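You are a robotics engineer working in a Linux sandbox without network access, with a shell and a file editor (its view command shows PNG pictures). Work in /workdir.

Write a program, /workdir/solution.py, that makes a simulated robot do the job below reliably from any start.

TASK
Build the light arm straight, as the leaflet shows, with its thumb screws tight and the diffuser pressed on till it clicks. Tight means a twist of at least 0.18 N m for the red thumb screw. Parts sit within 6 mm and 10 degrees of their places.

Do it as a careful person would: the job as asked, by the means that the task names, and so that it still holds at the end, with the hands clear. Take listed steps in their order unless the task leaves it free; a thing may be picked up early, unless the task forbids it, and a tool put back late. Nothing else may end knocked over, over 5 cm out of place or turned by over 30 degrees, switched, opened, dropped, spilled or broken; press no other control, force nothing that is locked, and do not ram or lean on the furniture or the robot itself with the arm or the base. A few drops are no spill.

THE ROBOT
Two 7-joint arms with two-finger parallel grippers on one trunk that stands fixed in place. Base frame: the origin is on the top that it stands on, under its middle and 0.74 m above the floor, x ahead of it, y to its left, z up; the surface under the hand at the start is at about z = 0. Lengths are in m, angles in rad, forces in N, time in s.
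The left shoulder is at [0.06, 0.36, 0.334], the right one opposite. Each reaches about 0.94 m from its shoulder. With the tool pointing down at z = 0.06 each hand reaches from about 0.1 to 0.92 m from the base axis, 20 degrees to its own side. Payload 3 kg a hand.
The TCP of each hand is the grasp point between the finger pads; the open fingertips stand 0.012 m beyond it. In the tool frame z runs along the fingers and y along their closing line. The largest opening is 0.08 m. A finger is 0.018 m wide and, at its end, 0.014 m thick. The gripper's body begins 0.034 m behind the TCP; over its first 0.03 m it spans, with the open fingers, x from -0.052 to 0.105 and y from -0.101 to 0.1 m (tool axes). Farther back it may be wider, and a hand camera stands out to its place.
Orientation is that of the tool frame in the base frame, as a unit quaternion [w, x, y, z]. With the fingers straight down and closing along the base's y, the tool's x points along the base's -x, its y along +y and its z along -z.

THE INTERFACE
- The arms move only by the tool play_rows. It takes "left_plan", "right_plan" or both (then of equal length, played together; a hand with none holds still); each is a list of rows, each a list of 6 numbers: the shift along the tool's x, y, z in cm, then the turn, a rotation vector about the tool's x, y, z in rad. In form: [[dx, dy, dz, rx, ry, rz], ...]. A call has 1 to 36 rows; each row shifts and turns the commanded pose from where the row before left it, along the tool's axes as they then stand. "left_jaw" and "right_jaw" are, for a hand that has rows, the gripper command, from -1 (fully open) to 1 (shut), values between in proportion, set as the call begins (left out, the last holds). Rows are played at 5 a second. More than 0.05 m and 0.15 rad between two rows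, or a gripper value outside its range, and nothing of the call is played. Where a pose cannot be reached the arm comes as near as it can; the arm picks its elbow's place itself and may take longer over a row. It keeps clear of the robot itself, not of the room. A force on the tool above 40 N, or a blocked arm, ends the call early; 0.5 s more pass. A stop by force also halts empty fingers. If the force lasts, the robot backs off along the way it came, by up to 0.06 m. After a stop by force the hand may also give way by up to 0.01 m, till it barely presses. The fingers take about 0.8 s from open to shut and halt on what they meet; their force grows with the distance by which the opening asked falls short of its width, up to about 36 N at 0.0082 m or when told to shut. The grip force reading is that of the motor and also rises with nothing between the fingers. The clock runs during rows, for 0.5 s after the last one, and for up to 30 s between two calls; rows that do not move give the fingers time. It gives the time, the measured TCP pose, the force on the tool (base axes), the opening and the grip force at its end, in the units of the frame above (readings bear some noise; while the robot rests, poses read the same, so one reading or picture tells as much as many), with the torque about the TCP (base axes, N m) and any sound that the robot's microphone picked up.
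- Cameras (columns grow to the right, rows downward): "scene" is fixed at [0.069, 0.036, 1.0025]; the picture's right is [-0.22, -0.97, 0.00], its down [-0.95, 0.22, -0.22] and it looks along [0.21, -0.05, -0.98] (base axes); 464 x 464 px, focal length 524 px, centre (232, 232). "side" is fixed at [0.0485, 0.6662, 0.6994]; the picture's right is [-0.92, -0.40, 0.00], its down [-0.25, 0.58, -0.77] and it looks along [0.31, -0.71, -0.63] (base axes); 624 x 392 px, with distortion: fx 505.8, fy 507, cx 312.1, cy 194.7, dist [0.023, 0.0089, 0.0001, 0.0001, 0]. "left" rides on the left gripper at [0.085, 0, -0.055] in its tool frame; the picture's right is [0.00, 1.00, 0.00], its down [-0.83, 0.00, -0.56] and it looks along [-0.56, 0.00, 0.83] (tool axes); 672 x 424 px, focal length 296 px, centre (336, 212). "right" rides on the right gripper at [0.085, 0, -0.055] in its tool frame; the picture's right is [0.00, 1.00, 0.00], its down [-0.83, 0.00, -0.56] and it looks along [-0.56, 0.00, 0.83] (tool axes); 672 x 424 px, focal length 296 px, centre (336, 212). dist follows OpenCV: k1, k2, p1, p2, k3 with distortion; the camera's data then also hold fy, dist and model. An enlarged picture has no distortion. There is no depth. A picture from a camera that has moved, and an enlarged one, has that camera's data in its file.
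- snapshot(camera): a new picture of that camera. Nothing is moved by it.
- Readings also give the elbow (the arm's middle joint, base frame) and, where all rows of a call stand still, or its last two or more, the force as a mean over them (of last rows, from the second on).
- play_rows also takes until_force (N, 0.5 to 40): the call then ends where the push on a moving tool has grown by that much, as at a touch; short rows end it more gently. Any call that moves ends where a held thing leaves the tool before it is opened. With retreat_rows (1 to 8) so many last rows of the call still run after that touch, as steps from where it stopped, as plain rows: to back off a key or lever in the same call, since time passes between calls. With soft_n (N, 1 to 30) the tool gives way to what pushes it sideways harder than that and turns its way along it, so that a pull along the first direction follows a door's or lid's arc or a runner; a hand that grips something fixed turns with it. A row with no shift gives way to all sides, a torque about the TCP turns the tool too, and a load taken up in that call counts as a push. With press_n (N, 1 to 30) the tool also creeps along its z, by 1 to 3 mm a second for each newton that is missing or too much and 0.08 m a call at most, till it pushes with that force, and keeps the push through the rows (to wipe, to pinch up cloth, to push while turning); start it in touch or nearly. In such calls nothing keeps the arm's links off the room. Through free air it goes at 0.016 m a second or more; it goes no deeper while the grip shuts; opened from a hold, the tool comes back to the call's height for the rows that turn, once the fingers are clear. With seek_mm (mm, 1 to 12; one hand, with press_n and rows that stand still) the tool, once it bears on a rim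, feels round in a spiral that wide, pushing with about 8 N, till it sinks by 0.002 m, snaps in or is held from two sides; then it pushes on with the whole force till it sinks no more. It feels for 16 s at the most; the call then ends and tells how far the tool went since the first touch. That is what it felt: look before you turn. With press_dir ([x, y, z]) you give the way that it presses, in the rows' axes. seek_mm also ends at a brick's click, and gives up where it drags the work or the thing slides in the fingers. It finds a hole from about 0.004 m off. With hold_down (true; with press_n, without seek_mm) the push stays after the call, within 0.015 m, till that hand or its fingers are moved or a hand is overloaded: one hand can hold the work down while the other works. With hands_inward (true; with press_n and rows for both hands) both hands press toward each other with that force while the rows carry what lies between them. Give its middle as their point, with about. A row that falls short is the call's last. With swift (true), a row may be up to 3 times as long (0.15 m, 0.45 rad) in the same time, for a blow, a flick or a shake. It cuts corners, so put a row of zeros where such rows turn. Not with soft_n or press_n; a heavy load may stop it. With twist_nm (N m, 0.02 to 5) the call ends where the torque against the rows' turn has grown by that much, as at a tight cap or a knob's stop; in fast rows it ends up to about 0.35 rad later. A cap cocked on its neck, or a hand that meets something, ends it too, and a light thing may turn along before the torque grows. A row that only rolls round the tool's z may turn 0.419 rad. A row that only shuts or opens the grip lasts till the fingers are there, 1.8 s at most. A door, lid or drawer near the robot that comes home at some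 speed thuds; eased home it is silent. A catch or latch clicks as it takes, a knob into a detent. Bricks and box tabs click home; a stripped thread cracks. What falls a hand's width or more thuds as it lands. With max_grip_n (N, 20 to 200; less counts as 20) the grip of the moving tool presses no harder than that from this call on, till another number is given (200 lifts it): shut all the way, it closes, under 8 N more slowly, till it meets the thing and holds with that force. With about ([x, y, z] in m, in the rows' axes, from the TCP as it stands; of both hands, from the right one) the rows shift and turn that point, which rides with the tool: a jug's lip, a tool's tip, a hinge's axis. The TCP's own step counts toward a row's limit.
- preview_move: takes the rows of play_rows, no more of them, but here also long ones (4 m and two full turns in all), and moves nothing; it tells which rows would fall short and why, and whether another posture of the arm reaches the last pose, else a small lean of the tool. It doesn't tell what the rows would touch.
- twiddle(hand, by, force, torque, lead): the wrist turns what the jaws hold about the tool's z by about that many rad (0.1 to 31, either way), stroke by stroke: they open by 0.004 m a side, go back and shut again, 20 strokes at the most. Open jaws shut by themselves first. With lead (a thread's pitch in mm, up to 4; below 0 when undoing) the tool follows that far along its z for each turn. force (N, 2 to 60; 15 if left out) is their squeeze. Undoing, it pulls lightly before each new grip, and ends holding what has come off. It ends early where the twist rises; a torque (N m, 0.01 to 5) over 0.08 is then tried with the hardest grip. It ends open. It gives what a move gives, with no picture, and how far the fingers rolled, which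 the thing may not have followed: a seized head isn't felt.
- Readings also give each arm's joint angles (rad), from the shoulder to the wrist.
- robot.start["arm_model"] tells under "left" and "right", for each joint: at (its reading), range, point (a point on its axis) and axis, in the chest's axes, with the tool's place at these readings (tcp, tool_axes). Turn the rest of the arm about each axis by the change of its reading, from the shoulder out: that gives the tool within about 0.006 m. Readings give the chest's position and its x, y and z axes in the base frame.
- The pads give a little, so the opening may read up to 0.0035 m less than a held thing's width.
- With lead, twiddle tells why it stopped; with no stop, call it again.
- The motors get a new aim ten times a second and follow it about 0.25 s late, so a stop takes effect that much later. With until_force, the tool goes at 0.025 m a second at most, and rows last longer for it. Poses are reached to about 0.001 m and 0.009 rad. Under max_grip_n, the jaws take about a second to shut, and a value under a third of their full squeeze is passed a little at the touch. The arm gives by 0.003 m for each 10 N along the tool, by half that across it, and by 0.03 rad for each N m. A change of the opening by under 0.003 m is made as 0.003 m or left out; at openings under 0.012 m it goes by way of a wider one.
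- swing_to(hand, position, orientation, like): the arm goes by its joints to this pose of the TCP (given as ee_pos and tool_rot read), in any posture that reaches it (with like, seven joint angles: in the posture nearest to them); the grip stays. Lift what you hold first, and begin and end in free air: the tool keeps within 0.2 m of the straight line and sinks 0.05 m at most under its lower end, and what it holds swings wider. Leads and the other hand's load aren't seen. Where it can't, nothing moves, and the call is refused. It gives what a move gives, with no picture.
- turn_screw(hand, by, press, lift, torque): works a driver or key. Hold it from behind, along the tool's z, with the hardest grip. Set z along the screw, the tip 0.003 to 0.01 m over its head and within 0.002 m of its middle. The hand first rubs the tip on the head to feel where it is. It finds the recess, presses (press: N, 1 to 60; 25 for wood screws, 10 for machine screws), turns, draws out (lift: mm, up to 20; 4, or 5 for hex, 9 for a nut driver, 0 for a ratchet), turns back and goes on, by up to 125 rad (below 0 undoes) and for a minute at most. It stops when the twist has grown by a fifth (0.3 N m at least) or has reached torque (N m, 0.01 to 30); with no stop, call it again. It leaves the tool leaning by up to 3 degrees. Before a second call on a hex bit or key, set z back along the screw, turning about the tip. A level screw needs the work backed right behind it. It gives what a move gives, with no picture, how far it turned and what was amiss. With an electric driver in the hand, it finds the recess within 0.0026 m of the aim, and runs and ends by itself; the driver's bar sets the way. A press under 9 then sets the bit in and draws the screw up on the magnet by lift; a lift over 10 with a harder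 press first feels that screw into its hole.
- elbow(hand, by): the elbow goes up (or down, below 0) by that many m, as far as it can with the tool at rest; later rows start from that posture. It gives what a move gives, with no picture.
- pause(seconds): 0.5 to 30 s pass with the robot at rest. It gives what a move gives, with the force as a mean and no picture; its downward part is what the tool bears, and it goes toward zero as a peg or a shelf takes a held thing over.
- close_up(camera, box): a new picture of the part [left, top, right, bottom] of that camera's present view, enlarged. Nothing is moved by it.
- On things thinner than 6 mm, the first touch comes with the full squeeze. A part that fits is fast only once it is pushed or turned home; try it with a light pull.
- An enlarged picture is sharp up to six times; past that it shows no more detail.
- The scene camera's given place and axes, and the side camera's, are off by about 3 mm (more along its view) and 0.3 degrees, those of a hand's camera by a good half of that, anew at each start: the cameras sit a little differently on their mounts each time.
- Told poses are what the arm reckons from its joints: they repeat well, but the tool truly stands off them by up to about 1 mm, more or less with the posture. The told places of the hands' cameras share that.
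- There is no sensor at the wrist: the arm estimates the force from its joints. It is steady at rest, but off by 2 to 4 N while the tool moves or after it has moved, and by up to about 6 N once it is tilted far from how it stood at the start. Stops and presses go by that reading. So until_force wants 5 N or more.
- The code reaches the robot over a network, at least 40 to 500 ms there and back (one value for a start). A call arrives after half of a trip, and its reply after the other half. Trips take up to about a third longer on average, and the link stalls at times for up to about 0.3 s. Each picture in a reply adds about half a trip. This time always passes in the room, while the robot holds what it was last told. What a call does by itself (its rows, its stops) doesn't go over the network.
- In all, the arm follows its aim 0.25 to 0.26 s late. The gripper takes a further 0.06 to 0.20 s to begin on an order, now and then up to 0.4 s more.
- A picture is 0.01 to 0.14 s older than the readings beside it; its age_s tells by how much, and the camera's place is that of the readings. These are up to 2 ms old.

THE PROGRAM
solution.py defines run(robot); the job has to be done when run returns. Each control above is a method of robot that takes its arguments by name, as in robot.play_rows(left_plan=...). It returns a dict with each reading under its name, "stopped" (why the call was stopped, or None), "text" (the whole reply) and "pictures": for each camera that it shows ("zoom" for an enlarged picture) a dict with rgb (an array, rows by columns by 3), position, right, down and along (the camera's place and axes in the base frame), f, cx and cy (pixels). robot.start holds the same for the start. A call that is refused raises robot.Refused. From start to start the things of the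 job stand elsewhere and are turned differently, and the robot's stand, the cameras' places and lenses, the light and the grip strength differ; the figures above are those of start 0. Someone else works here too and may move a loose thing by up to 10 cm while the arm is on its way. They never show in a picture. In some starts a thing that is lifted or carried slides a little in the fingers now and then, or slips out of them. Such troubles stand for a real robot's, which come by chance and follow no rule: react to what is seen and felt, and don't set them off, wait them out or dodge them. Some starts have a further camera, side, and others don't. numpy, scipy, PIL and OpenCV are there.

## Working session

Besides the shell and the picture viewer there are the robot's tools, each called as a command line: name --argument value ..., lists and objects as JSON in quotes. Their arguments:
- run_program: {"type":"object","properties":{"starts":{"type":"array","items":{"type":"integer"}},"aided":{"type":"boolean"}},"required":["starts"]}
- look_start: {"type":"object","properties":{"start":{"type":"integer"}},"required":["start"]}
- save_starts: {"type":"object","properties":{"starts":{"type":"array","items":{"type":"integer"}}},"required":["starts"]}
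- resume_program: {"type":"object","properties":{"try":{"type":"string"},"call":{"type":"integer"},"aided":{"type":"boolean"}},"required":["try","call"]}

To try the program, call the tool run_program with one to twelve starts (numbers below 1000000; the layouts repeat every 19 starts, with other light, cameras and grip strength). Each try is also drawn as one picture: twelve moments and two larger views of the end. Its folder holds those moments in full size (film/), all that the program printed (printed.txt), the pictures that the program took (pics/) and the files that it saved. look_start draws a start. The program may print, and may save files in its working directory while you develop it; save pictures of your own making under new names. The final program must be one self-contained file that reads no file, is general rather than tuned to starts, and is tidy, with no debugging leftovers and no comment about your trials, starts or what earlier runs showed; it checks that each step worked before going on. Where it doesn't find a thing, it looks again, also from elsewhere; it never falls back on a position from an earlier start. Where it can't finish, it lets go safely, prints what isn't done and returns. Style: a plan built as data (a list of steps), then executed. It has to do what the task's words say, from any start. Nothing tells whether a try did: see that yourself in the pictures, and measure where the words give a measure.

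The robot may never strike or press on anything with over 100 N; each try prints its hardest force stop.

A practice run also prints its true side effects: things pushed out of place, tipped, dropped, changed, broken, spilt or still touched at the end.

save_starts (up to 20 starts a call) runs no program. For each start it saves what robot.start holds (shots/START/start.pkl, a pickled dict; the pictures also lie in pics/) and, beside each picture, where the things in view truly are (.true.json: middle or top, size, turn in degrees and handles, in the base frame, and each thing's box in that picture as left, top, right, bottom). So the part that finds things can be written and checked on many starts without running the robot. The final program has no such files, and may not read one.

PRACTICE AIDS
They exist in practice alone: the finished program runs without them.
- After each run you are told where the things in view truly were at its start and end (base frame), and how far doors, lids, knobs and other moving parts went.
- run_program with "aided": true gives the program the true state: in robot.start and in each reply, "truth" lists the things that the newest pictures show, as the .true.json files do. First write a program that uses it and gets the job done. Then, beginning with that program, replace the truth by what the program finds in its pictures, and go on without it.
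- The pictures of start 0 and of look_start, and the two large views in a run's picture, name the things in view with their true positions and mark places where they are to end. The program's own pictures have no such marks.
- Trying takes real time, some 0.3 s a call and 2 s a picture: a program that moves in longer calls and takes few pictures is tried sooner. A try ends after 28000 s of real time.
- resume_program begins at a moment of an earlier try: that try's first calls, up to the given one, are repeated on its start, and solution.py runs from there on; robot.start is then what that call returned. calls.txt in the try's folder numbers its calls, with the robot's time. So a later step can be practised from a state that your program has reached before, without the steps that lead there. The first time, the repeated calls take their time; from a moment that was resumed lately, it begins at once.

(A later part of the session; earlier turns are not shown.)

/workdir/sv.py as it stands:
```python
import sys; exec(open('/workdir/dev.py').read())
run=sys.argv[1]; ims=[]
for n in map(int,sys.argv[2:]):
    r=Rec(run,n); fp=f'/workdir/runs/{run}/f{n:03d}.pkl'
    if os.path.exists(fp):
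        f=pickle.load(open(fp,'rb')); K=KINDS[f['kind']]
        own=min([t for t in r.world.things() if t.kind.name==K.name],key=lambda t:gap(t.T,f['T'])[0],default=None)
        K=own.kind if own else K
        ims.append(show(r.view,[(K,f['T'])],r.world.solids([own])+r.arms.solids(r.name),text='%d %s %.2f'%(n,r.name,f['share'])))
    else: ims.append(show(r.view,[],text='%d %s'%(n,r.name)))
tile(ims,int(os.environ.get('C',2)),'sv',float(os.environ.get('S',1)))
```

```bash
cd /workdir; grep -n "=====" runs/015_start34/log.txt | head -20; sed -n '150,300p' runs/015_start34/log.txt | grep -v "pause\|identify .* 0.[0-4]" | cut -c1-240
```

```text
19:===== Done: find the board and the hand grip
133:===== Done: slide the long blue arm into the grip
176:===== Trying to stand the first thumb screw in its joint: the red thumb screw sits badly in the right hand
195:===== Trying to stand the first thumb screw in its joint: the red thumb screw sits badly in the right hand
214:===== Trying to stand the first thumb screw in its joint: the red thumb screw sits badly in the right hand
233:===== Trying to stand the first thumb screw in its joint: the red thumb screw sits badly in the right hand
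252:===== Trying to stand the first thumb screw in its joint: the red thumb screw sits badly in the right hand
271:===== Trying to stand the first thumb screw in its joint: the red thumb screw sits badly in the right hand
290:===== Trying to stand the first thumb screw in its joint: the red thumb screw sits badly in the right hand
313:===== Trying to stand the first thumb screw in its joint: the red thumb screw sits badly in the right hand
324:===== Trying to take the hands clear: something lies where the red thumb screw should go
335:===== Trying to take the hands clear: something lies where the red thumb screw should go
337:===== Trying to take the hands clear: the red thumb screw slipped out of the right hand
338:===== Not done: stand the first thumb screw in its joint
339:===== Not done: tighten the first thumb screw
340:===== Not done: slide the short gold arm into the blue one
341:===== Not done: stand the second thumb screw in its joint
342:===== Not done: tighten the second thumb screw
343:===== Not done: slide the lamp into the gold arm
344:===== Not done: stand the third thumb screw in its joint
   143.7 swing_to right {} -> [500.3  27.7 247.3] F[-0.4, 0.1, 0.9] w 0.0294 gf 0 q[ 0.55  0.2   0.2   2.05 -0.16  0.87 -1.68] (0.7s)
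   145.2 swing_to right {} -> [447.1 101.  120.2] F[1.2, 1.0, 0.8] w 0.0294 gf 0 q[ 0.66  0.47  0.21  2.02 -0.16  0.67 -2.16] (0.9s)
  view 23 right f 1269
  view 24 right f 1047
INSPECTED [1.3s cpu]
MEETING left 9 spread 100 [-0.71 -0.59 -0.39] [0.1s cpu]
MEETING right 9 spread 100 [-0.71  0.59 -0.39] [0.1s cpu]
MEETING left 8 spread 100 [-0.71 -0.59 -0.39] [0.1s cpu]
MEETING right 8 spread 100 [-0.71  0.59 -0.39] [0.1s cpu]
PICKING red thumb screw goal: right tool [405.5 104.1  24.3] z [ 0.15 -0.12 -0.98] y [-0.62 -0.78 -0.  ] lean 11 open 24 cost 0.53 | grasp [  3.3   2.2 -24.7] z [-0.82 -0.55  0.17] w 10.0 [2.2s cpu]
   153.2 swing_to right {} -> [405.6 104.2 115.1] F[1.9, 0.8, -0.1] w 0.0294 gf 0 q[ 0.81  0.43  0.16  2.09 -0.43  0.68 -1.18] (2.9s)
   154.4 play_rows right {'right_plan': 1, 'right_jaw': 0.4} -> [405.6 104.2 115. ] F[1.9, 0.7, -0.3] w 0.0243 gf 0  (0.7s)
  view 25 right f 1319
REFIT True red thumb screw share 0.95 (1) [425.36  88.74  21.08] yaw 53.75 up [0.824 0.565 0.033] moved [ 0.56  0.24 -0.08] 1.1deg [0.1s cpu]
   156.6 play_rows right {'right_plan': 1} -> [405.6 104.3 115.1] F[1.1, -0.2, -0.2] w 0.0243 gf 0  (0.7s)
   160.9 play_rows right {'right_plan': 4, 'until_force': 10} -> [405.5 104.1  24.3] F[0.6, 0.9, 0.9] w 0.0243 gf 0  (2.9s)
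   162.1 play_rows right {'right_plan': 1, 'right_jaw': 1.0, 'max_grip_n': 200} -> [405.5 104.1  24.3] F[0.7, 0.9, 0.9] w 0.0087 gf 34  (1.5s)
   164.3 play_rows right {'right_plan': 8} -> [405.4 104.7 115. ] F[0.6, 0.9, 1.2] w 0.0036 gf 34  (3.3s)
  view 26 right f 643
HELD False red thumb screw share 0.29 (18) [424.76  89.26 111.8 ] yaw 54.39 up [0.824 0.565 0.038] moved [ -4.82   2.73 -10.86] 28.2deg hold [23.64  0.    8.17] axis [0.985 0.    0.174] [1.0s cpu]
===== Trying to stand the first thumb screw in its joint: the red thumb screw sits badly in the right hand
SURVEY
   169.1 swing_to right {} -> [ 419.7 -380.4  329.8] F[0.8, 1.0, -0.4] w 0.0036 gf 34 q[-0.03 -0.59 -0.02  2.64 -0.02  1.08 -0.04] (4.5s)
  view 27 scene f 783
     identify red thumb screw 0.95 [431.68  43.88  58.33] yaw -89.70 up [-0.    -0.004  1.   ]
     identify short gold arm 0.91 [180.85 177.34   2.26] yaw 89.93 up [-0.065 -0.113  0.991]
     identify video lamp 0.84 [368.47 -56.88   7.95] yaw -0.37 up [ 0. -0.  1.]
     identify white diffuser 0.98 [260.35 101.01  13.62] yaw -5.36 up [-0.209 -0.133  0.969]
  view 28 scene f 798
SURVEYED thumb [ 418. -380.  325.]; thumb [432.  44.  36.]; gold [180. 178.  11.]; lamp [356. -57.  18.]; diffuser [262. 102.  22.]; thumb [ 417. -189.   13.] [1.5s cpu]
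MEETING right 8 spread 100 [-0.71  0.59 -0.39] [0.1s cpu]
   175.8 swing_to right {} -> [351.3  -5.2 209.9] F[-0.4, 2.1, -2.2] w 0.0036 gf 34 q[0.36 0.23 0.16 2.3  1.03 1.42 0.59] (4.0s)
  view 29 right f 647
HELD False red thumb screw share 0.27 (18) [338.91   5.09 228.68] yaw -79.33 up [0.449 0.307 0.839] moved [-1.69 -0.77 -5.69] 32.1deg hold [23.64  0.    8.17] axis [0.985 0.    0.174] [1.0s cpu]
===== Trying to stand the first thumb screw in its joint: the red thumb screw sits badly in the right hand
SURVEY
   180.7 swing_to right {} -> [ 419.7 -379.9  330.3] F[0.9, 0.3, 0.3] w 0.0036 gf 34 q[-0.04 -0.58 -0.02  2.64 -0.01  1.09 -0.04] (4.7s)
  view 30 scene f 783
     identify red thumb screw 0.95 [431.69  43.89  58.33] yaw -89.75 up [ 0.    -0.004  1.   ]
     identify short gold arm 0.91 [180.82 177.21   2.44] yaw 89.91 up [-0.068 -0.114  0.991]
     identify video lamp 0.84 [368.5  -56.88   7.95] yaw -0.47 up [ 0. -0.  1.]
     identify white diffuser 0.98 [260.31 101.05  13.64] yaw -6.01 up [-0.212 -0.13   0.969]
  view 31 scene f 798
SURVEYED thumb [ 418. -380.  326.]; thumb [432.  44.  36.]; gold [180. 178.  11.]; lamp [356. -57.  18.]; diffuser [262. 102.  22.]; thumb [ 417. -189.   13.] [1.6s cpu]
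MEETING right 8 spread 100 [ 0.    0.92 -0.39] [0.1s cpu]
   188.8 swing_to right {} -> [344.8  -8.2 210.4] F[1.3, 0.2, -2.7] w 0.0036 gf 34 q[ 0.27 -0.11  0.39  2.74  1.98  0.95  0.53] (5.6s)
  view 32 right f 647
HELD False red thumb screw share 0.32 (18) [344.87   8.4  229.01] yaw -129.32 up [0.448 0.305 0.84 ] moved [ 2.37  6.24 -9.22] 9.4deg hold [23.64  0.    8.17] axis [0.985 0.    0.174] [1.0s cpu]
===== Trying to stand the first thumb screw in its joint: the red thumb screw sits badly in the right hand
SURVEY
   194.8 swing_to right {} -> [ 420.  -380.5  330.6] F[0.1, -0.2, 0.4] w 0.0036 gf 34 q[-0.04 -0.58 -0.01  2.64 -0.01  1.09 -0.04] (5.8s)
  view 33 scene f 783
     identify red thumb screw 0.95 [431.68  43.88  58.33] yaw -89.65 up [-0.    -0.003  1.   ]
     identify short gold arm 0.91 [180.8  177.26   2.56] yaw 89.96 up [-0.065 -0.113  0.991]
     identify video lamp 0.84 [368.48 -56.88   7.95] yaw -0.47 up [ 0. -0.  1.]
     identify white diffuser 0.98 [260.34 101.02  13.64] yaw -5.58 up [-0.21  -0.131  0.969]
  view 34 scene f 798
SURVEYED thumb [ 419. -380.  326.]; thumb [432.  44.  36.]; gold [180. 178.  11.]; lamp [356. -57.  18.]; diffuser [262. 102.  22.]; thumb [ 418. -189.   13.] [1.5s cpu]
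MEETING right 8 spread 100 [-0.71  0.59 -0.39] [0.1s cpu]
   201.6 swing_to right {} -> [351.3  -5.3 210.1] F[-1.7, 1.4, -1.6] w 0.0036 gf 34 q[0.39 0.22 0.12 2.3  1.03 1.43 0.58] (3.7s)
  view 35 right f 647
HELD False red thumb screw share 0.30 (18) [338.66   5.   228.7 ] yaw -79.27 up [0.446 0.309 0.84 ] moved [ -2.59   5.01 -13.38] 22.2deg hold [23.64  0.    8.17] axis [0.985 0.    0.174] [0.9s cpu]
===== Trying to stand the first thumb screw in its joint: the red thumb screw sits badly in the right hand
SURVEY
   206.3 swing_to right {} -> [ 420.3 -380.3  329.9] F[0.4, 1.2, 0.7] w 0.0036 gf 34 q[-0.04 -0.58 -0.02  2.64 -0.01  1.09 -0.04] (4.2s)
  view 36 scene f 783
     identify red thumb screw 0.95 [431.67  43.88  58.33] yaw -89.73 up [ 0.    -0.004  1.   ]
     identify short gold arm 0.91 [180.82 177.25   2.42] yaw 89.94 up [-0.067 -0.114  0.991]
     identify video lamp 0.84 [368.47 -56.87   7.95] yaw -0.41 up [ 0. -0.  1.]
     identify white diffuser 0.98 [260.28 101.09  13.64] yaw -0.45 up [-0.227 -0.101  0.969]
  view 37 scene f 798
SURVEYED thumb [ 419. -380.  326.]; thumb [432.  44.  36.]; gold [180. 178.  11.]; lamp [356. -57.  18.]; diffuser [262. 102.  22.]; thumb [ 418. -189.   13.] [1.6s cpu]
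MEETING right 8 spread 100 [-0.71  0.59 -0.39] [0.1s cpu]
   213.1 swing_to right {} -> [351.6  -5.7 210.3] F[-1.7, 1.3, -1.8] w 0.0036 gf 34 q[0.39 0.22 0.12 2.3  1.03 1.43 0.59] (3.7s)
  view 38 right f 643
HELD False red thumb screw share 0.32 (18) [338.76   5.08 228.83] yaw -79.27 up [0.448 0.305 0.841] moved [ -2.53   6.12 -13.7 ] 26.1deg hold [23.64  0.    8.17] axis [0.985 0.    0.174] [1.1s cpu]
===== Trying to stand the first thumb screw in its joint: the red thumb screw sits badly in the right hand
SURVEY
   217.9 swing_to right {} -> [ 420.2 -380.2  329.8] F[-0.3, 0.9, 1.4] w 0.0036 gf 34 q[-0.03 -0.58 -0.02  2.64 -0.01  1.09 -0.04] (4.0s)
  view 39 scene f 783
     identify red thumb screw 0.94 [431.68  43.89  58.32] yaw -89.73 up [-0.006 -0.007  1.   ]
     identify short gold arm 0.91 [180.8  177.27   2.42] yaw 89.91 up [-0.066 -0.111  0.992]
     identify video lamp 0.84 [368.48 -56.87   7.95] yaw -0.46 up [ 0. -0.  1.]
     identify white diffuser 0.98 [260.37 101.02  13.58] yaw -4.80 up [-0.207 -0.133  0.969]
  view 40 scene f 798
SURVEYED thumb [ 419. -380.  326.]; thumb [432.  44.  36.]; gold [180. 178.  11.]; lamp [356. -57.  18.]; diffuser [262. 102.  21.]; thumb [ 418. -189.   13.] [1.5s cpu]
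MEETING right 8 spread 100 [ 0.    0.54 -0.84] [0.1s cpu]
   225.4 swing_to right {} -> [344.8 -12.3 216.2] F[-0.5, -0.9, 0.0] w 0.0036 gf 34 q[ 0.57 -0.19  0.32  2.69  1.21  0.44  1.39] (4.5s)
  view 41 right f 644
HELD False red thumb screw share 0.30 (18) [344.89  11.9  222.29] yaw -150.45 up [0.76  0.523 0.386] moved [  1.67   0.66 -11.1 ] 36.6deg hold [23.64  0.    8.17] axis [0.985 0.    0.174] [1.0s cpu]
===== Trying to stand the first thumb screw in its joint: the red thumb screw sits badly in the right hand
SURVEY
   231.1 swing_to right {} -> [ 420.1 -380.5  330.4] F[0.2, 1.2, -0.6] w 0.0036 gf 34 q[-0.03 -0.58 -0.02  2.64 -0.01  1.09 -0.04] (4.8s)
  view 42 scene f 783
     identify red thumb screw 0.95 [431.68  43.88  58.33] yaw -89.64 up [-0.    -0.003  1.   ]
     identify short gold arm 0.91 [180.81 177.02   2.5 ] yaw 89.84 up [-0.076 -0.114  0.991]
     identify video lamp 0.84 [368.49 -56.88   7.94] yaw -0.45 up [ 0. -0.  1.]
     identify white diffuser 0.98 [260.38 101.01  13.56] yaw -5.04 up [-0.206 -0.133  0.969]
  view 43 scene f 798
SURVEYED thumb [ 419. -380.  326.]; thumb [432.  44.  36.]; gold [180. 178.  11.]; lamp [356. -57.  18.]; diffuser [262. 102.  21.]; thumb [ 418. -189.   13.] [1.6s cpu]
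MEETING right 8 spread 100 [ 0.    0.92 -0.39] [0.1s cpu]
   239.3 swing_to right {} -> [344.7  -8.6 210.2] F[0.0, -1.0, 0.3] w 0.0036 gf 34 q[ 0.26 -0.11  0.41  2.74  1.98  0.95  0.52] (5.3s)
  view 44 right f 647
HELD False red thumb screw share 0.32 (18) [344.77   7.98 228.93] yaw -128.93 up [0.445 0.308 0.841] moved [ 2.16  5.84 -8.71] 8.1deg hold [23.64  0.    8.17] axis [0.985 0.    0.174] [1.0s cpu]
===== Trying to stand the first thumb screw in its joint: the red thumb screw sits badly in the right hand
SURVEY
   245.4 swing_to right {} -> [ 419.9 -380.   330.3] F[0.9, 0.4, -1.2] w 0.0033 gf 33 q[-0.04 -0.58 -0.01  2.64 -0.01  1.09 -0.05] (5.2s)
  view 45 scene f 783
     identify red thumb screw 0.95 [431.66  43.88  58.33] yaw -89.67 up [ 0.    -0.004  1.   ]
     identify short gold arm 0.90 [180.85 177.32   2.25] yaw 89.91 up [-0.067 -0.114  0.991]
     identify video lamp 0.84 [368.48 -56.87   7.95] yaw -0.47 up [ 0. -0.  1.]
     identify white diffuser 0.98 [260.35 101.04  13.62] yaw -5.79 up [-0.21  -0.132  0.969]
```

```bash
cd /workdir; C=2 S=0.9 python3 sv.py 015_start34 25 26 29 41; sed -n '313,338p' runs/015_start34/log.txt | grep -v "pause\|identify .* 0.[0-4]" | cut -c1-240
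```

```text
===== Trying to stand the first thumb screw in its joint: the red thumb screw sits badly in the right hand
ASIDE right tool [256.6   1.6  24.7] z [-0.12 -0.12 -0.98] y [-0.71  0.71 -0.  ] lean 10 open 18 cost 0.79 | grasp [  3.2   2.2 -24.7] z [-0.81 -0.56  0.17] w 3.8 [0.3s cpu]
   262.4 swing_to right {} -> [256.1   2.  115.1] F[1.9, 1.8, -0.1] w 0.0033 gf 34 q[0.67 0.11 0.38 2.58 0.01 0.63 0.26] (6.1s)
  view 48 right f 644
HELD False red thumb screw share 0.24 (18) [238.74 -15.57 111.1 ] yaw -44.88 up [0.825 0.565 0.001] moved [  2.85   5.4  -10.25] 15.7deg hold [23.64  0.    8.17] axis [0.985 0.    0.174] [1.1s cpu]
   265.7 play_rows right {'right_plan': 1} -> [256.2   2.  115.1] F[1.8, 1.7, -0.1] w 0.0033 gf 34  (1.8s)
   269.6 play_rows right {'right_plan': 23, 'until_force': 8} -> [256.7   1.6  58.7] F[0.5, 0.9, 1.8] w 0.0033 gf 34  (4.4s)
         >> stopped in row 16 (right hand): the force on the tool changed by as much as was asked; the commanded pose now lies on the row's line, as far along as the tool got
         stopped: stopped in row 16 (right hand): the force on the tool changed by as much as was asked; the commanded pose now lies on the row's line, as far along as the tool got
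   271.2 play_rows right {'right_plan': 5} -> [256.2   1.5 115.6] F[-0.2, 1.4, -1.0] w 0.0033 gf 34  (1.9s)
===== Trying to take the hands clear: something lies where the red thumb screw should go
ASIDE right tool [253.4   1.6  24.7] z [ 0.12 -0.12 -0.98] y [-0.71 -0.71 -0.  ] lean 10 open 18 cost 0.93 | grasp [  3.2   2.2 -24.7] z [-0.81 -0.56  0.17] w 3.8 [0.3s cpu]
   274.0 swing_to right {} -> [253.8   1.8 115.1] F[1.3, 0.7, 0.2] w 0.0033 gf 34 q[ 0.77  0.07  0.32  2.65 -0.39  0.51 -0.91] (2.8s)
  view 49 right f 643
HELD False red thumb screw share 0.26 (18) [271.2  -15.6  110.87] yaw 44.84 up [ 0.825  0.565 -0.004] moved [ -1.09  -2.78 -10.74] 7.5deg hold [23.64  0.    8.17] axis [0.985 0.    0.174] [1.0s cpu]
   277.2 play_rows right {'right_plan': 1} -> [253.8   1.8 114.9] F[1.3, 0.0, 0.3] w 0.0033 gf 34  (1.8s)
   281.0 play_rows right {'right_plan': 23, 'until_force': 8} -> [253.8   1.7  61.1] F[-0.3, 1.2, 1.1] w 0.0033 gf 35  (3.9s)
         >> stopped in row 16 (right hand): the force on the tool changed by as much as was asked; the commanded pose now lies on the row's line, as far along as the tool got
         stopped: stopped in row 16 (right hand): the force on the tool changed by as much as was asked; the commanded pose now lies on the row's line, as far along as the tool got
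   282.6 play_rows right {'right_plan': 5} -> [253.    1.4 115.1] F[-0.1, 0.7, 1.4] w 0.0033 gf 34  (1.8s)
===== Trying to take the hands clear: something lies where the red thumb screw should go
ASIDE right tool [257.2  -0.   24.7] z [-0.17 -0.   -0.98] y [-0.  1. -0.] lean 10 open 18 cost 1.09 | grasp [  3.2   2.2 -24.7] z [-0.81 -0.56  0.17] w 3.8 [0.4s cpu]
===== Trying to take the hands clear: the red thumb screw slipped out of the right hand
===== Not done: stand the first thumb screw in its joint
```

View /workdir/tmp/sv.png

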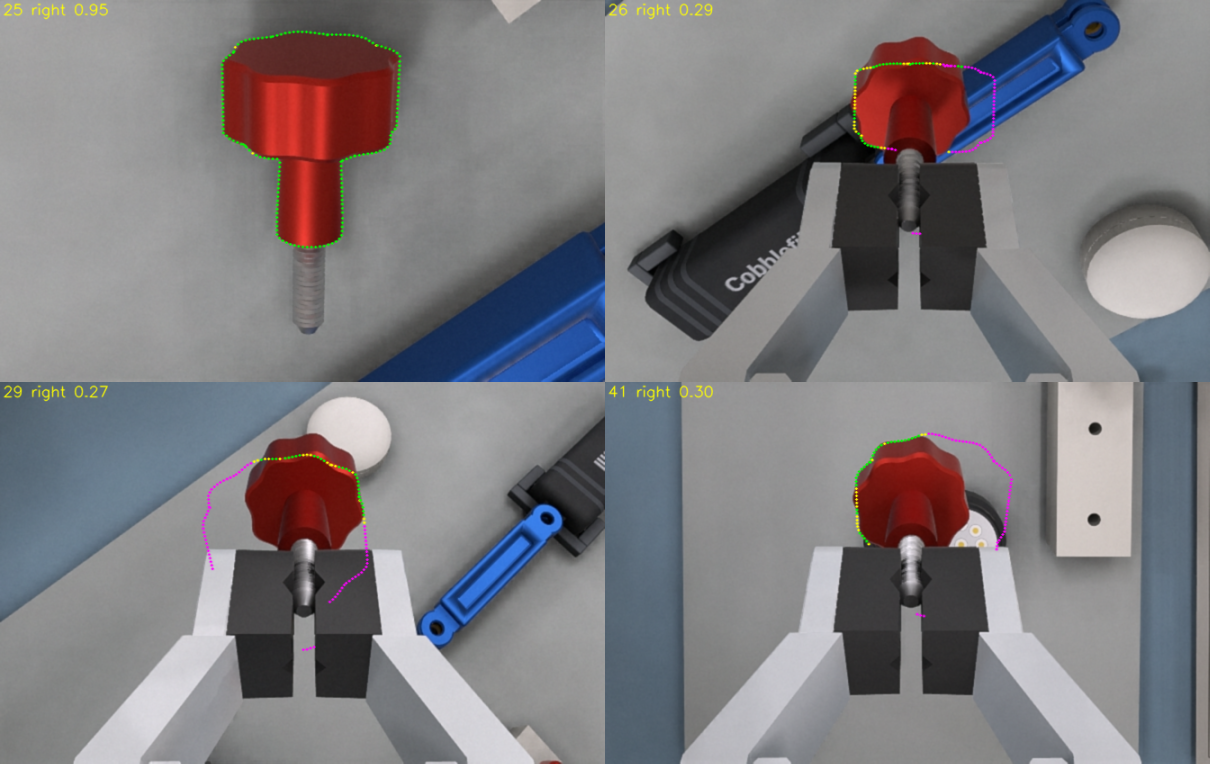

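```bash
cd /workdir; grep -n "=====" runs/015_start35/log.txt | cut -c1-150; grep -n "misfit\|REFIT.*gold\|REFIT.*blue" runs/015_start35/log.txt | sed -n '8,90p' | cut -c1-190
```

```text
19:===== Done: find the board and the hand grip
142:===== Done: slide the long blue arm into the grip
271:===== Done: stand the first thumb screw in its joint
299:===== Done: tighten the first thumb screw
399:===== Done: slide the short gold arm into the blue one
475:===== Trying to stand the second thumb screw in its joint: the short gold arm has shifted in its joint
549:===== Done: slide the short gold arm into the blue one
627:===== Trying to stand the second thumb screw in its joint: the short gold arm has shifted in its joint
699:===== Done: slide the short gold arm into the blue one
779:===== Trying to stand the second thumb screw in its joint: the short gold arm has shifted in its joint
860:===== Trying to slide the short gold arm into the blue one: the short gold arm does not sit right in its joint
920:===== Done: slide the short gold arm into the blue one
1015:===== Done: stand the second thumb screw in its joint
1044:===== Done: tighten the second thumb screw
1123:===== Done: slide the lamp into the gold arm
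1187:===== Trying to stand the third thumb screw in its joint: the right hand met something
1219:===== Trying to stand the third thumb screw in its joint: the right hand met something
1343:===== Done: stand the third thumb screw in its joint
1371:===== Done: tighten the third thumb screw
1418:===== Done: set the diffuser on the lamp
1434:===== Done: press the diffuser on till it clicks
140:REFIT True long blue arm share 0.94 (1) [316.6  102.75   8.14] yaw -90.02 up [-0.001 -0.001  1.   ] moved [ 0.45  0.63 -0.37] 0.1deg [0.1s cpu]
141:     misfit 0.61 mm 0.27 deg [0.0s cpu]
246:REFIT True long blue arm share 0.82 (1) [313.69 104.26   7.71] yaw -90.04 up [-0.    -0.003  1.   ] moved [-2.9   1.52 -0.43] 0.2deg [0.1s cpu]
250:     misfit 0.20 mm 0.28 deg [0.0s cpu]
261:REFIT True long blue arm share 0.82 (1) [314.04 104.33   7.53] yaw -89.89 up [ 0.001 -0.005  1.   ] moved [ 0.37  0.08 -0.18] 0.2deg [0.1s cpu]
276:REFIT True long blue arm share 0.90 (1) [314.79 104.16   7.97] yaw -89.78 up [-0.    -0.006  1.   ] moved [ 0.77 -0.18  0.44] 0.2deg [0.1s cpu]
295:REFIT True long blue arm share 0.91 (1) [313.95 103.86   8.01] yaw -89.73 up [ 0.    -0.007  1.   ] moved [-0.84 -0.29  0.04] 0.1deg [0.1s cpu]
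329:REFIT True short gold arm share 0.93 (1) [234.77  34.65   8.07] yaw 25.98 up [0.003 0.005 1.   ] moved [-0.06 -1.37  0.18] 0.3deg [0.1s cpu]
351:REFIT True short gold arm share 0.90 (1) [315.63  10.35   7.36] yaw -89.43 up [-0.003 -0.004  1.   ] moved [ 1.08 -2.46 -0.64] 0.1deg [0.1s cpu]
354:REFIT True long blue arm share 0.83 (1) [315.69 102.01   7.82] yaw -89.40 up [ 0.001 -0.007  1.   ] moved [ 1.74 -1.85 -0.19] 0.3deg [0.1s cpu]
360:REFIT True short gold arm share 0.78 (6) [317.05  10.68   8.28] yaw -90.19 up [-0.    -0.003  1.   ] moved [1.22 0.42 0.34] 0.6deg [0.2s cpu]
363:REFIT True long blue arm share 0.93 (1) [315.9  102.03   8.34] yaw -89.56 up [ 0.001 -0.007  1.   ] moved [0.21 0.03 0.52] 0.2deg [0.1s cpu]
372:REFIT True short gold arm share 0.75 (6) [316.45  36.62   8.88] yaw -89.86 up [-0.001  0.002  1.   ] moved [0.13 1.84 0.86] 0.3deg [0.2s cpu]
373:     misfit 0.56 mm 0.61 deg [0.0s cpu]
378:REFIT True short gold arm share 0.77 (6) [316.59  36.6    9.11] yaw -90.35 up [-0.003  0.003  1.   ] moved [0.26 1.   0.7 ] 0.2deg [0.2s cpu]
379:     misfit 0.64 mm 0.11 deg [0.0s cpu]
384:REFIT True short gold arm share 0.75 (6) [315.67  36.59   9.62] yaw -90.46 up [-0.005  0.003  1.   ] moved [-0.13  0.57  0.14] 0.1deg [0.2s cpu]
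385:     misfit 0.70 mm 0.01 deg [0.0s cpu]
391:REFIT True short gold arm share 0.74 (6) [315.78  36.29   9.77] yaw -90.41 up [-0.006  0.003  1.   ] moved [-0.19  0.08  0.19] 0.1deg [0.2s cpu]
392:     misfit 0.45 mm 0.06 deg [0.0s cpu]
397:REFIT True short gold arm share 0.91 (1) [316.14  34.99   9.6 ] yaw -90.24 up [-0.007  0.003  1.   ] moved [ 0.37 -1.31 -0.16] 0.2deg [0.1s cpu]
398:     misfit 1.19 mm 0.23 deg [0.0s cpu]
469:REFIT True short gold arm share 0.82 (1) [314.65  36.17   7.3 ] yaw -90.33 up [-0.006  0.003  1.   ] moved [-1.49  1.2  -2.31] 0.1deg [0.1s cpu]
472:REFIT True long blue arm share 0.79 (1) [314.75 104.64   7.97] yaw -89.67 up [ 0.    -0.005  1.   ] moved [-1.2   2.6  -0.36] 0.2deg [0.1s cpu]
473:     misfit 2.59 mm 0.30 deg [0.0s cpu]
513:REFIT True short gold arm share 0.91 (1) [315.97  34.41   8.78] yaw -90.23 up [-0.002 -0.     1.   ] moved [ 0.47 -0.38  0.72] 0.0deg [0.1s cpu]
516:REFIT True long blue arm share 0.92 (1) [315.81 102.07   7.97] yaw -89.55 up [-0.    -0.005  1.   ] moved [ 1.06 -2.57 -0.  ] 0.1deg [0.1s cpu]
522:REFIT True short gold arm share 0.72 (6) [317.37  33.65   8.34] yaw -90.95 up [-0.001  0.004  1.   ] moved [ 1.41 -0.73  0.19] 0.6deg [0.2s cpu]
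525:REFIT True long blue arm share 0.96 (1) [315.97 102.22   8.28] yaw -89.66 up [-0.    -0.005  1.   ] moved [0.16 0.14 0.31] 0.1deg [0.1s cpu]
530:REFIT True short gold arm share 0.74 (6) [316.14  37.36   8.87] yaw -90.14 up [-0.002  0.005  1.   ] moved [0.25 1.57 1.05] 0.3deg [0.2s cpu]
531:     misfit 1.13 mm 0.31 deg [0.0s cpu]
535:REFIT True short gold arm share 0.73 (6) [316.02  37.6    9.3 ] yaw -90.67 up [-0.003  0.005  1.   ] moved [-0.    1.21  0.35] 0.2deg [0.2s cpu]
536:     misfit 1.33 mm 0.21 deg [0.0s cpu]
541:REFIT True short gold arm share 0.74 (6) [316.01  36.49   9.59] yaw -90.67 up [-0.005  0.006  1.   ] moved [0.18 0.18 0.03] 0.1deg [0.2s cpu]
542:     misfit 0.20 mm 0.22 deg [0.0s cpu]
547:REFIT True short gold arm share 0.91 (1) [316.08  35.13   9.59] yaw -90.51 up [-0.006  0.005  1.   ] moved [ 0.08 -1.37  0.  ] 0.2deg [0.1s cpu]
548:     misfit 1.20 mm 0.06 deg [0.0s cpu]
621:REFIT True short gold arm share 0.81 (1) [314.4   36.01   7.47] yaw -90.69 up [-0.005  0.005  1.   ] moved [-1.68  0.89 -2.12] 0.2deg [0.0s cpu]
624:REFIT True long blue arm share 0.80 (6) [314.66 104.61   7.55] yaw -89.66 up [-0.    -0.003  1.   ] moved [-1.35  2.58 -0.9 ] 0.1deg [0.3s cpu]
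625:     misfit 2.69 mm 0.70 deg [0.0s cpu]
665:REFIT True short gold arm share 0.90 (1) [315.82  34.41   8.52] yaw -90.51 up [-0.002  0.     1.   ] moved [ 0.34 -0.59  0.61] 0.1deg [0.1s cpu]
668:REFIT True long blue arm share 0.92 (1) [315.76 101.61   7.45] yaw -89.61 up [-0.001 -0.003  1.   ] moved [ 1.09 -3.   -0.1 ] 0.0deg [0.1s cpu]
674:REFIT True short gold arm share 0.73 (6) [316.77  33.9    8.35] yaw -91.60 up [-0.001 -0.002  1.   ] moved [ 1.13 -0.61  0.29] 0.9deg [0.2s cpu]
677:REFIT True long blue arm share 0.96 (1) [315.66 101.85   7.87] yaw -89.67 up [-0.001 -0.003  1.   ] moved [-0.09  0.24  0.42] 0.1deg [0.1s cpu]
683:REFIT True short gold arm share 0.73 (1) [316.38  37.84   9.25] yaw -90.00 up [-0.004 -0.002  1.   ] moved [0.31 1.87 0.81] 0.3deg [0.2s cpu]
684:     misfit 2.00 mm 0.33 deg [0.0s cpu]
691:REFIT True short gold arm share 0.74 (6) [315.73  36.03   9.57] yaw -90.36 up [-0.004 -0.     1.   ] moved [-0.19  0.2   0.35] 0.2deg [0.2s cpu]
692:     misfit 0.13 mm 0.02 deg [0.0s cpu]
697:REFIT True short gold arm share 0.92 (1) [315.85  34.85   9.47] yaw -90.20 up [-0.005 -0.001  1.   ] moved [ 0.13 -1.19 -0.1 ] 0.2deg [0.1s cpu]
698:     misfit 1.08 mm 0.13 deg [0.0s cpu]
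773:REFIT True short gold arm share 0.83 (1) [315.21  35.34   9.57] yaw -89.98 up [-0.006 -0.003  1.   ] moved [-0.63  0.48  0.1 ] 0.3deg [0.1s cpu]
776:REFIT True long blue arm share 0.87 (1) [315.81 102.44   7.8 ] yaw -89.46 up [ 0.002 -0.001  1.   ] moved [ 0.1   0.66 -0.08] 0.3deg [0.1s cpu]
777:     misfit 1.58 mm 0.44 deg [0.0s cpu]
818:REFIT True short gold arm share 0.93 (1) [315.97  34.19   8.57] yaw -90.21 up [-0.001 -0.     1.   ] moved [ 3.15 -0.42  0.6 ] 0.2deg [0.1s cpu]
821:REFIT True long blue arm share 0.96 (1) [316.09 101.69   7.89] yaw -89.59 up [ 0.003 -0.001  1.   ] moved [ 0.28 -0.75  0.1 ] 0.1deg [0.1s cpu]
827:REFIT True short gold arm share 0.73 (6) [317.32  33.65   8.36] yaw -90.68 up [-0.001 -0.001  1.   ] moved [ 1.44 -0.85  0.6 ] 0.5deg [0.2s cpu]
830:REFIT True long blue arm share 0.96 (1) [315.97 102.12   8.22] yaw -89.64 up [ 0.002 -0.001  1.   ] moved [-0.11  0.43  0.33] 0.1deg [0.1s cpu]
838:REFIT True short gold arm share 0.74 (6) [316.02  37.24   8.89] yaw -89.99 up [-0.002  0.001  1.   ] moved [0.19 2.24 0.94] 0.2deg [0.2s cpu]
839:     misfit 1.07 mm 0.44 deg [0.0s cpu]
845:REFIT True short gold arm share 0.77 (6) [316.04  37.37   9.44] yaw -90.52 up [-0.004  0.001  1.   ] moved [-0.11  0.69  0.52] 0.1deg [0.2s cpu]
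846:     misfit 1.14 mm 0.09 deg [0.0s cpu]
852:REFIT True short gold arm share 0.75 (6) [316.24  35.93   9.76] yaw -90.50 up [-0.006  0.002  1.   ] moved [ 0.29  0.04 -0.05] 0.1deg [0.2s cpu]
853:     misfit 0.39 mm 0.07 deg [0.0s cpu]
858:REFIT True short gold arm share 0.91 (1) [316.35  34.66   9.65] yaw -90.39 up [-0.007  0.002  1.   ] moved [ 0.12 -1.28 -0.1 ] 0.1deg [0.1s cpu]
859:     misfit 1.65 mm 0.04 deg [0.0s cpu]
890:REFIT True short gold arm share 0.93 (1) [316.02  33.95   8.62] yaw -90.39 up [-0.001 -0.     1.   ] moved [ 2.95 -0.45  0.72] 0.2deg [0.1s cpu]
893:REFIT True long blue arm share 0.90 (1) [315.81 101.95   8.12] yaw -89.51 up [ 0.002 -0.001  1.   ] moved [-0.17 -0.17 -0.1 ] 0.1deg [0.1s cpu]
901:REFIT True short gold arm share 0.72 (6) [317.44  33.61   8.04] yaw -91.36 up [-0.001  0.005  1.   ] moved [1.15 0.08 0.03] 0.8deg [0.3s cpu]
904:REFIT True long blue arm share 0.97 (1) [315.82 102.54   8.29] yaw -89.65 up [ 0.002 -0.001  1.   ] moved [0.02 0.57 0.17] 0.1deg [0.1s cpu]
912:REFIT True short gold arm share 0.75 (6) [315.93  37.09   8.86] yaw -90.08 up [-0.001  0.007  1.   ] moved [-0.06  1.25  1.04] 0.3deg [0.2s cpu]
913:     misfit 0.55 mm 0.29 deg [0.0s cpu]
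918:REFIT True short gold arm share 0.91 (1) [316.34  37.26   8.96] yaw -89.91 up [-0.002  0.005  1.   ] moved [0.43 0.16 0.11] 0.2deg [0.1s cpu]
919:     misfit 0.66 mm 0.47 deg [0.0s cpu]
994:REFIT True short gold arm share 0.92 (1) [314.3   35.68   7.99] yaw -90.15 up [-0.002  0.007  1.   ] moved [-2.05 -1.57 -0.97] 0.3deg [0.1s cpu]
997:REFIT True long blue arm share 0.85 (1) [314.18 101.32   8.09] yaw -89.66 up [0. 0. 1.] moved [-1.66 -1.25 -0.2 ] 0.1deg [0.1s cpu]
998:     misfit 0.35 mm 0.34 deg [0.0s cpu]
1009:REFIT True short gold arm share 0.95 (1) [314.52  35.83   7.92] yaw -90.12 up [-0.002  0.008  1.   ] moved [ 0.21  0.14 -0.07] 0.1deg [0.1s cpu]
1021:REFIT True short gold arm share 0.87 (1) [314.83  38.23   8.85] yaw -90.42 up [-0.003  0.005  1.   ] moved [0.34 2.39 0.93] 0.3deg [0.1s cpu]
1040:REFIT True short gold arm share 0.85 (1) [314.19  38.14   8.48] yaw -90.76 up [-0.004  0.003  1.   ] moved [-0.62 -0.09 -0.37] 0.4deg [0.1s cpu]
1100:REFIT True short gold arm share 0.83 (1) [316.17  36.3    7.83] yaw -90.49 up [-0.004  0.003  1.   ] moved [ 1.97 -1.85 -0.64] 0.3deg [0.1s cpu]
1109:REFIT True short gold arm share 0.81 (1) [316.02  36.07   8.15] yaw -90.65 up [-0.004  0.002  1.   ] moved [-0.14 -0.24  0.32] 0.2deg [0.1s cpu]
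1116:     misfit 0.23 mm 0.05 deg [0.0s cpu]
1122:     misfit 0.55 mm 0.08 deg [0.0s cpu]
```

```bash
cd /workdir; sed -n '345,400p;465,475p' runs/015_start35/log.txt | grep -v pause | cut -c1-200
```

```text
   468.0 play_rows right {'right_plan': 8} -> [313.1  12.2 114.3] F[-2.9, -0.3, -1.5] w 0.0294 gf 0  (1.2s)
   470.0 swing_to right {} -> [ 420.4 -380.1  330.4] F[-1.0, 0.1, -1.5] w 0.0294 gf 0 q[-0.03 -0.58 -0.02  2.64 -0.01  1.09 -0.05] (1.2s)
   472.3 swing_to left {} -> [314.3  12.6 114.6] F[2.9, 1.5, -2.6] w 0.0228 gf 0 q[ 0.61  0.1   0.31  2.63 -0.08  0.42 -0.57] (1.2s)
   473.4 play_rows left {'left_plan': 1, 'left_jaw': 0.2649999999999999} -> [314.5  12.8 114.6] F[2.9, 1.5, -2.6] w 0.0298 gf 0  (0.5s)
  view 50 left f 931
REFIT True short gold arm share 0.90 (1) [315.63  10.35   7.36] yaw -89.43 up [-0.003 -0.004  1.   ] moved [ 1.08 -2.46 -0.64] 0.1deg [0.1s cpu]
  view 51 left f 296
REFIT True long blue arm share 0.83 (1) [315.69 102.01   7.82] yaw -89.40 up [ 0.001 -0.007  1.   ] moved [ 1.74 -1.85 -0.19] 0.3deg [0.1s cpu]
   477.0 play_rows left {'left_plan': 1} -> [315.4  10.3 114.8] F[2.4, 3.3, -0.8] w 0.0298 gf 0  (0.5s)
   481.1 play_rows left {'left_plan': 4, 'until_force': 10} -> [315.9  10.3  28.6] F[1.1, -0.4, 1.3] w 0.0298 gf 0  (2.2s)
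   482.1 play_rows left {'left_plan': 1, 'left_jaw': 1.0, 'max_grip_n': 200} -> [315.9  10.3  28.4] F[1.0, -0.4, 1.3] w 0.0153 gf 26  (0.9s)
  view 52 left f 749
REFIT True short gold arm share 0.78 (6) [317.05  10.68   8.28] yaw -90.19 up [-0.    -0.003  1.   ] moved [1.22 0.42 0.34] 0.6deg [0.2s cpu]
  view 53 left f 296
REFIT True long blue arm share 0.93 (1) [315.9  102.03   8.34] yaw -89.56 up [ 0.001 -0.007  1.   ] moved [0.21 0.03 0.52] 0.2deg [0.1s cpu]
   485.8 play_rows left {'left_plan': 1, 'until_force': 15} -> [314.9  10.1  28.6] F[1.9, -2.5, 0.6] w 0.0153 gf 26  (1.0s)
   488.3 play_rows left {'left_plan': 9, 'until_force': 15} -> [314.3  35.3  28.7] F[2.8, -1.5, -1.0] w 0.0153 gf 27  (2.7s)
   489.3 play_rows left {'left_plan': 2} -> [315.3  35.5  28.5] F[1.3, 1.4, -0.4] w 0.0153 gf 26  (1.2s)
   490.3 play_rows left {'left_plan': 2} -> [314.3  35.2  28.4] F[2.4, 2.4, -0.2] w 0.0153 gf 26  (1.2s)
   491.4 play_rows left {'left_plan': 2} -> [315.   35.9  28.6] F[2.4, 1.4, 0.5] w 0.0153 gf 26  (1.2s)
   492.4 play_rows left {'left_plan': 2} -> [315.   35.4  28.6] F[1.5, 0.1, -1.1] w 0.0153 gf 26  (1.2s)
  view 54 left f 743
REFIT True short gold arm share 0.75 (6) [316.45  36.62   8.88] yaw -89.86 up [-0.001  0.002  1.   ] moved [0.13 1.84 0.86] 0.3deg [0.2s cpu]
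     misfit 0.56 mm 0.61 deg [0.0s cpu]
   494.7 play_rows left {'left_plan': 1, 'until_force': 15} -> [315.   34.1  28.3] F[0.9, 2.0, -1.7] w 0.0153 gf 26  (1.5s)
   495.8 play_rows left {'left_plan': 2} -> [315.   34.5  28.3] F[1.4, 0.2, -1.8] w 0.0153 gf 26  (1.2s)
  view 55 left f 735
REFIT True short gold arm share 0.77 (6) [316.59  36.6    9.11] yaw -90.35 up [-0.003  0.003  1.   ] moved [0.26 1.   0.7 ] 0.2deg [0.2s cpu]
     misfit 0.64 mm 0.11 deg [0.0s cpu]
   498.1 play_rows left {'left_plan': 1, 'until_force': 15} -> [314.   33.8  28.6] F[3.9, 1.0, -1.2] w 0.0153 gf 26  (1.3s)
   499.2 play_rows left {'left_plan': 2} -> [314.4  33.8  28.6] F[2.7, 1.8, -0.5] w 0.0153 gf 25  (1.2s)
  view 56 left f 735
REFIT True short gold arm share 0.75 (6) [315.67  36.59   9.62] yaw -90.46 up [-0.005  0.003  1.   ] moved [-0.13  0.57  0.14] 0.1deg [0.2s cpu]
     misfit 0.70 mm 0.01 deg [0.0s cpu]
   501.6 play_rows left {'left_plan': 1, 'until_force': 15} -> [314.3  32.7  28.6] F[2.3, 3.1, -0.5] w 0.0153 gf 25  (1.3s)
   502.6 play_rows left {'left_plan': 2} -> [314.4  33.   28.6] F[1.9, 0.9, -1.2] w 0.0153 gf 25  (1.2s)
   503.6 play_rows left {'left_plan': 2} -> [314.6  33.4  28.5] F[2.9, 0.8, -1.8] w 0.0153 gf 26  (1.3s)
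  view 57 left f 730
REFIT True short gold arm share 0.74 (6) [315.78  36.29   9.77] yaw -90.41 up [-0.006  0.003  1.   ] moved [-0.19  0.08  0.19] 0.1deg [0.2s cpu]
     misfit 0.45 mm 0.06 deg [0.0s cpu]
   506.2 play_rows left {'left_plan': 1, 'left_jaw': 0.2649999999999999} -> [314.6  33.3  28.5] F[2.9, 1.0, -1.9] w 0.0293 gf 0  (1.2s)
   508.4 play_rows left {'left_plan': 8} -> [314.4  33.3 114.7] F[3.9, 1.0, -2.5] w 0.0293 gf 0  (1.3s)
  view 58 left f 959
REFIT True short gold arm share 0.91 (1) [316.14  34.99   9.6 ] yaw -90.24 up [-0.007  0.003  1.   ] moved [ 0.37 -1.31 -0.16] 0.2deg [0.1s cpu]
     misfit 1.19 mm 0.23 deg [0.0s cpu]
===== Done: slide the short gold arm into the blue one
SURVEY
   569.8 swing_to right {} -> [307.4  -2.  147. ] F[-0.6, -0.6, -0.4] w 0.0242 gf 26 q[ 0.56  0.1   0.36  2.46  0.15  0.81 -1.11] (1.5s)
   571.7 swing_to right {} -> [316.9  61.3 115.1] F[0.0, -1.0, -1.8] w 0.0242 gf 26 q[ 0.74  0.24  0.26  2.42 -0.11  0.49 -0.27] (1.9s)
  view 68 right f 810
REFIT True short gold arm share 0.82 (1) [314.65  36.17   7.3 ] yaw -90.33 up [-0.006  0.003  1.   ] moved [-1.49  1.2  -2.31] 0.1deg [0.1s cpu]
  view 69 right f 679
REFIT True long blue arm share 0.79 (1) [314.75 104.64   7.97] yaw -89.67 up [ 0.    -0.005  1.   ] moved [-1.2   2.6  -0.36] 0.2deg [0.1s cpu]
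     misfit 2.59 mm 0.30 deg [0.0s cpu]
   575.5 play_rows right {'right_plan': 1} -> [316.9  61.1 115.1] F[0.0, -1.0, -1.7] w 0.0242 gf 26  (0.9s)
===== Trying to stand the second thumb screw in its joint: the short gold arm has shifted in its joint
```

```bash
cd /workdir; C=2 S=0.9 python3 sv.py 015_start35 50 52 57 58 68 69; cat sv.py
```

```text
import sys; exec(open('/workdir/dev.py').read())
run=sys.argv[1]; ims=[]
for n in map(int,sys.argv[2:]):
    r=Rec(run,n); fp=f'/workdir/runs/{run}/f{n:03d}.pkl'
    if os.path.exists(fp):
        f=pickle.load(open(fp,'rb')); K=KINDS[f['kind']]
        own=min([t for t in r.world.things() if t.kind.name==K.name],key=lambda t:gap(t.T,f['T'])[0],default=None)
        K=own.kind if own else K
        ims.append(show(r.view,[(K,f['T'])],r.world.solids([own])+r.arms.solids(r.name),text='%d %s %.2f'%(n,r.name,f['share'])))
    else: ims.append(show(r.view,[],text='%d %s'%(n,r.name)))
tile(ims,int(os.environ.get('C',2)),'sv',float(os.environ.get('S',1)))
```

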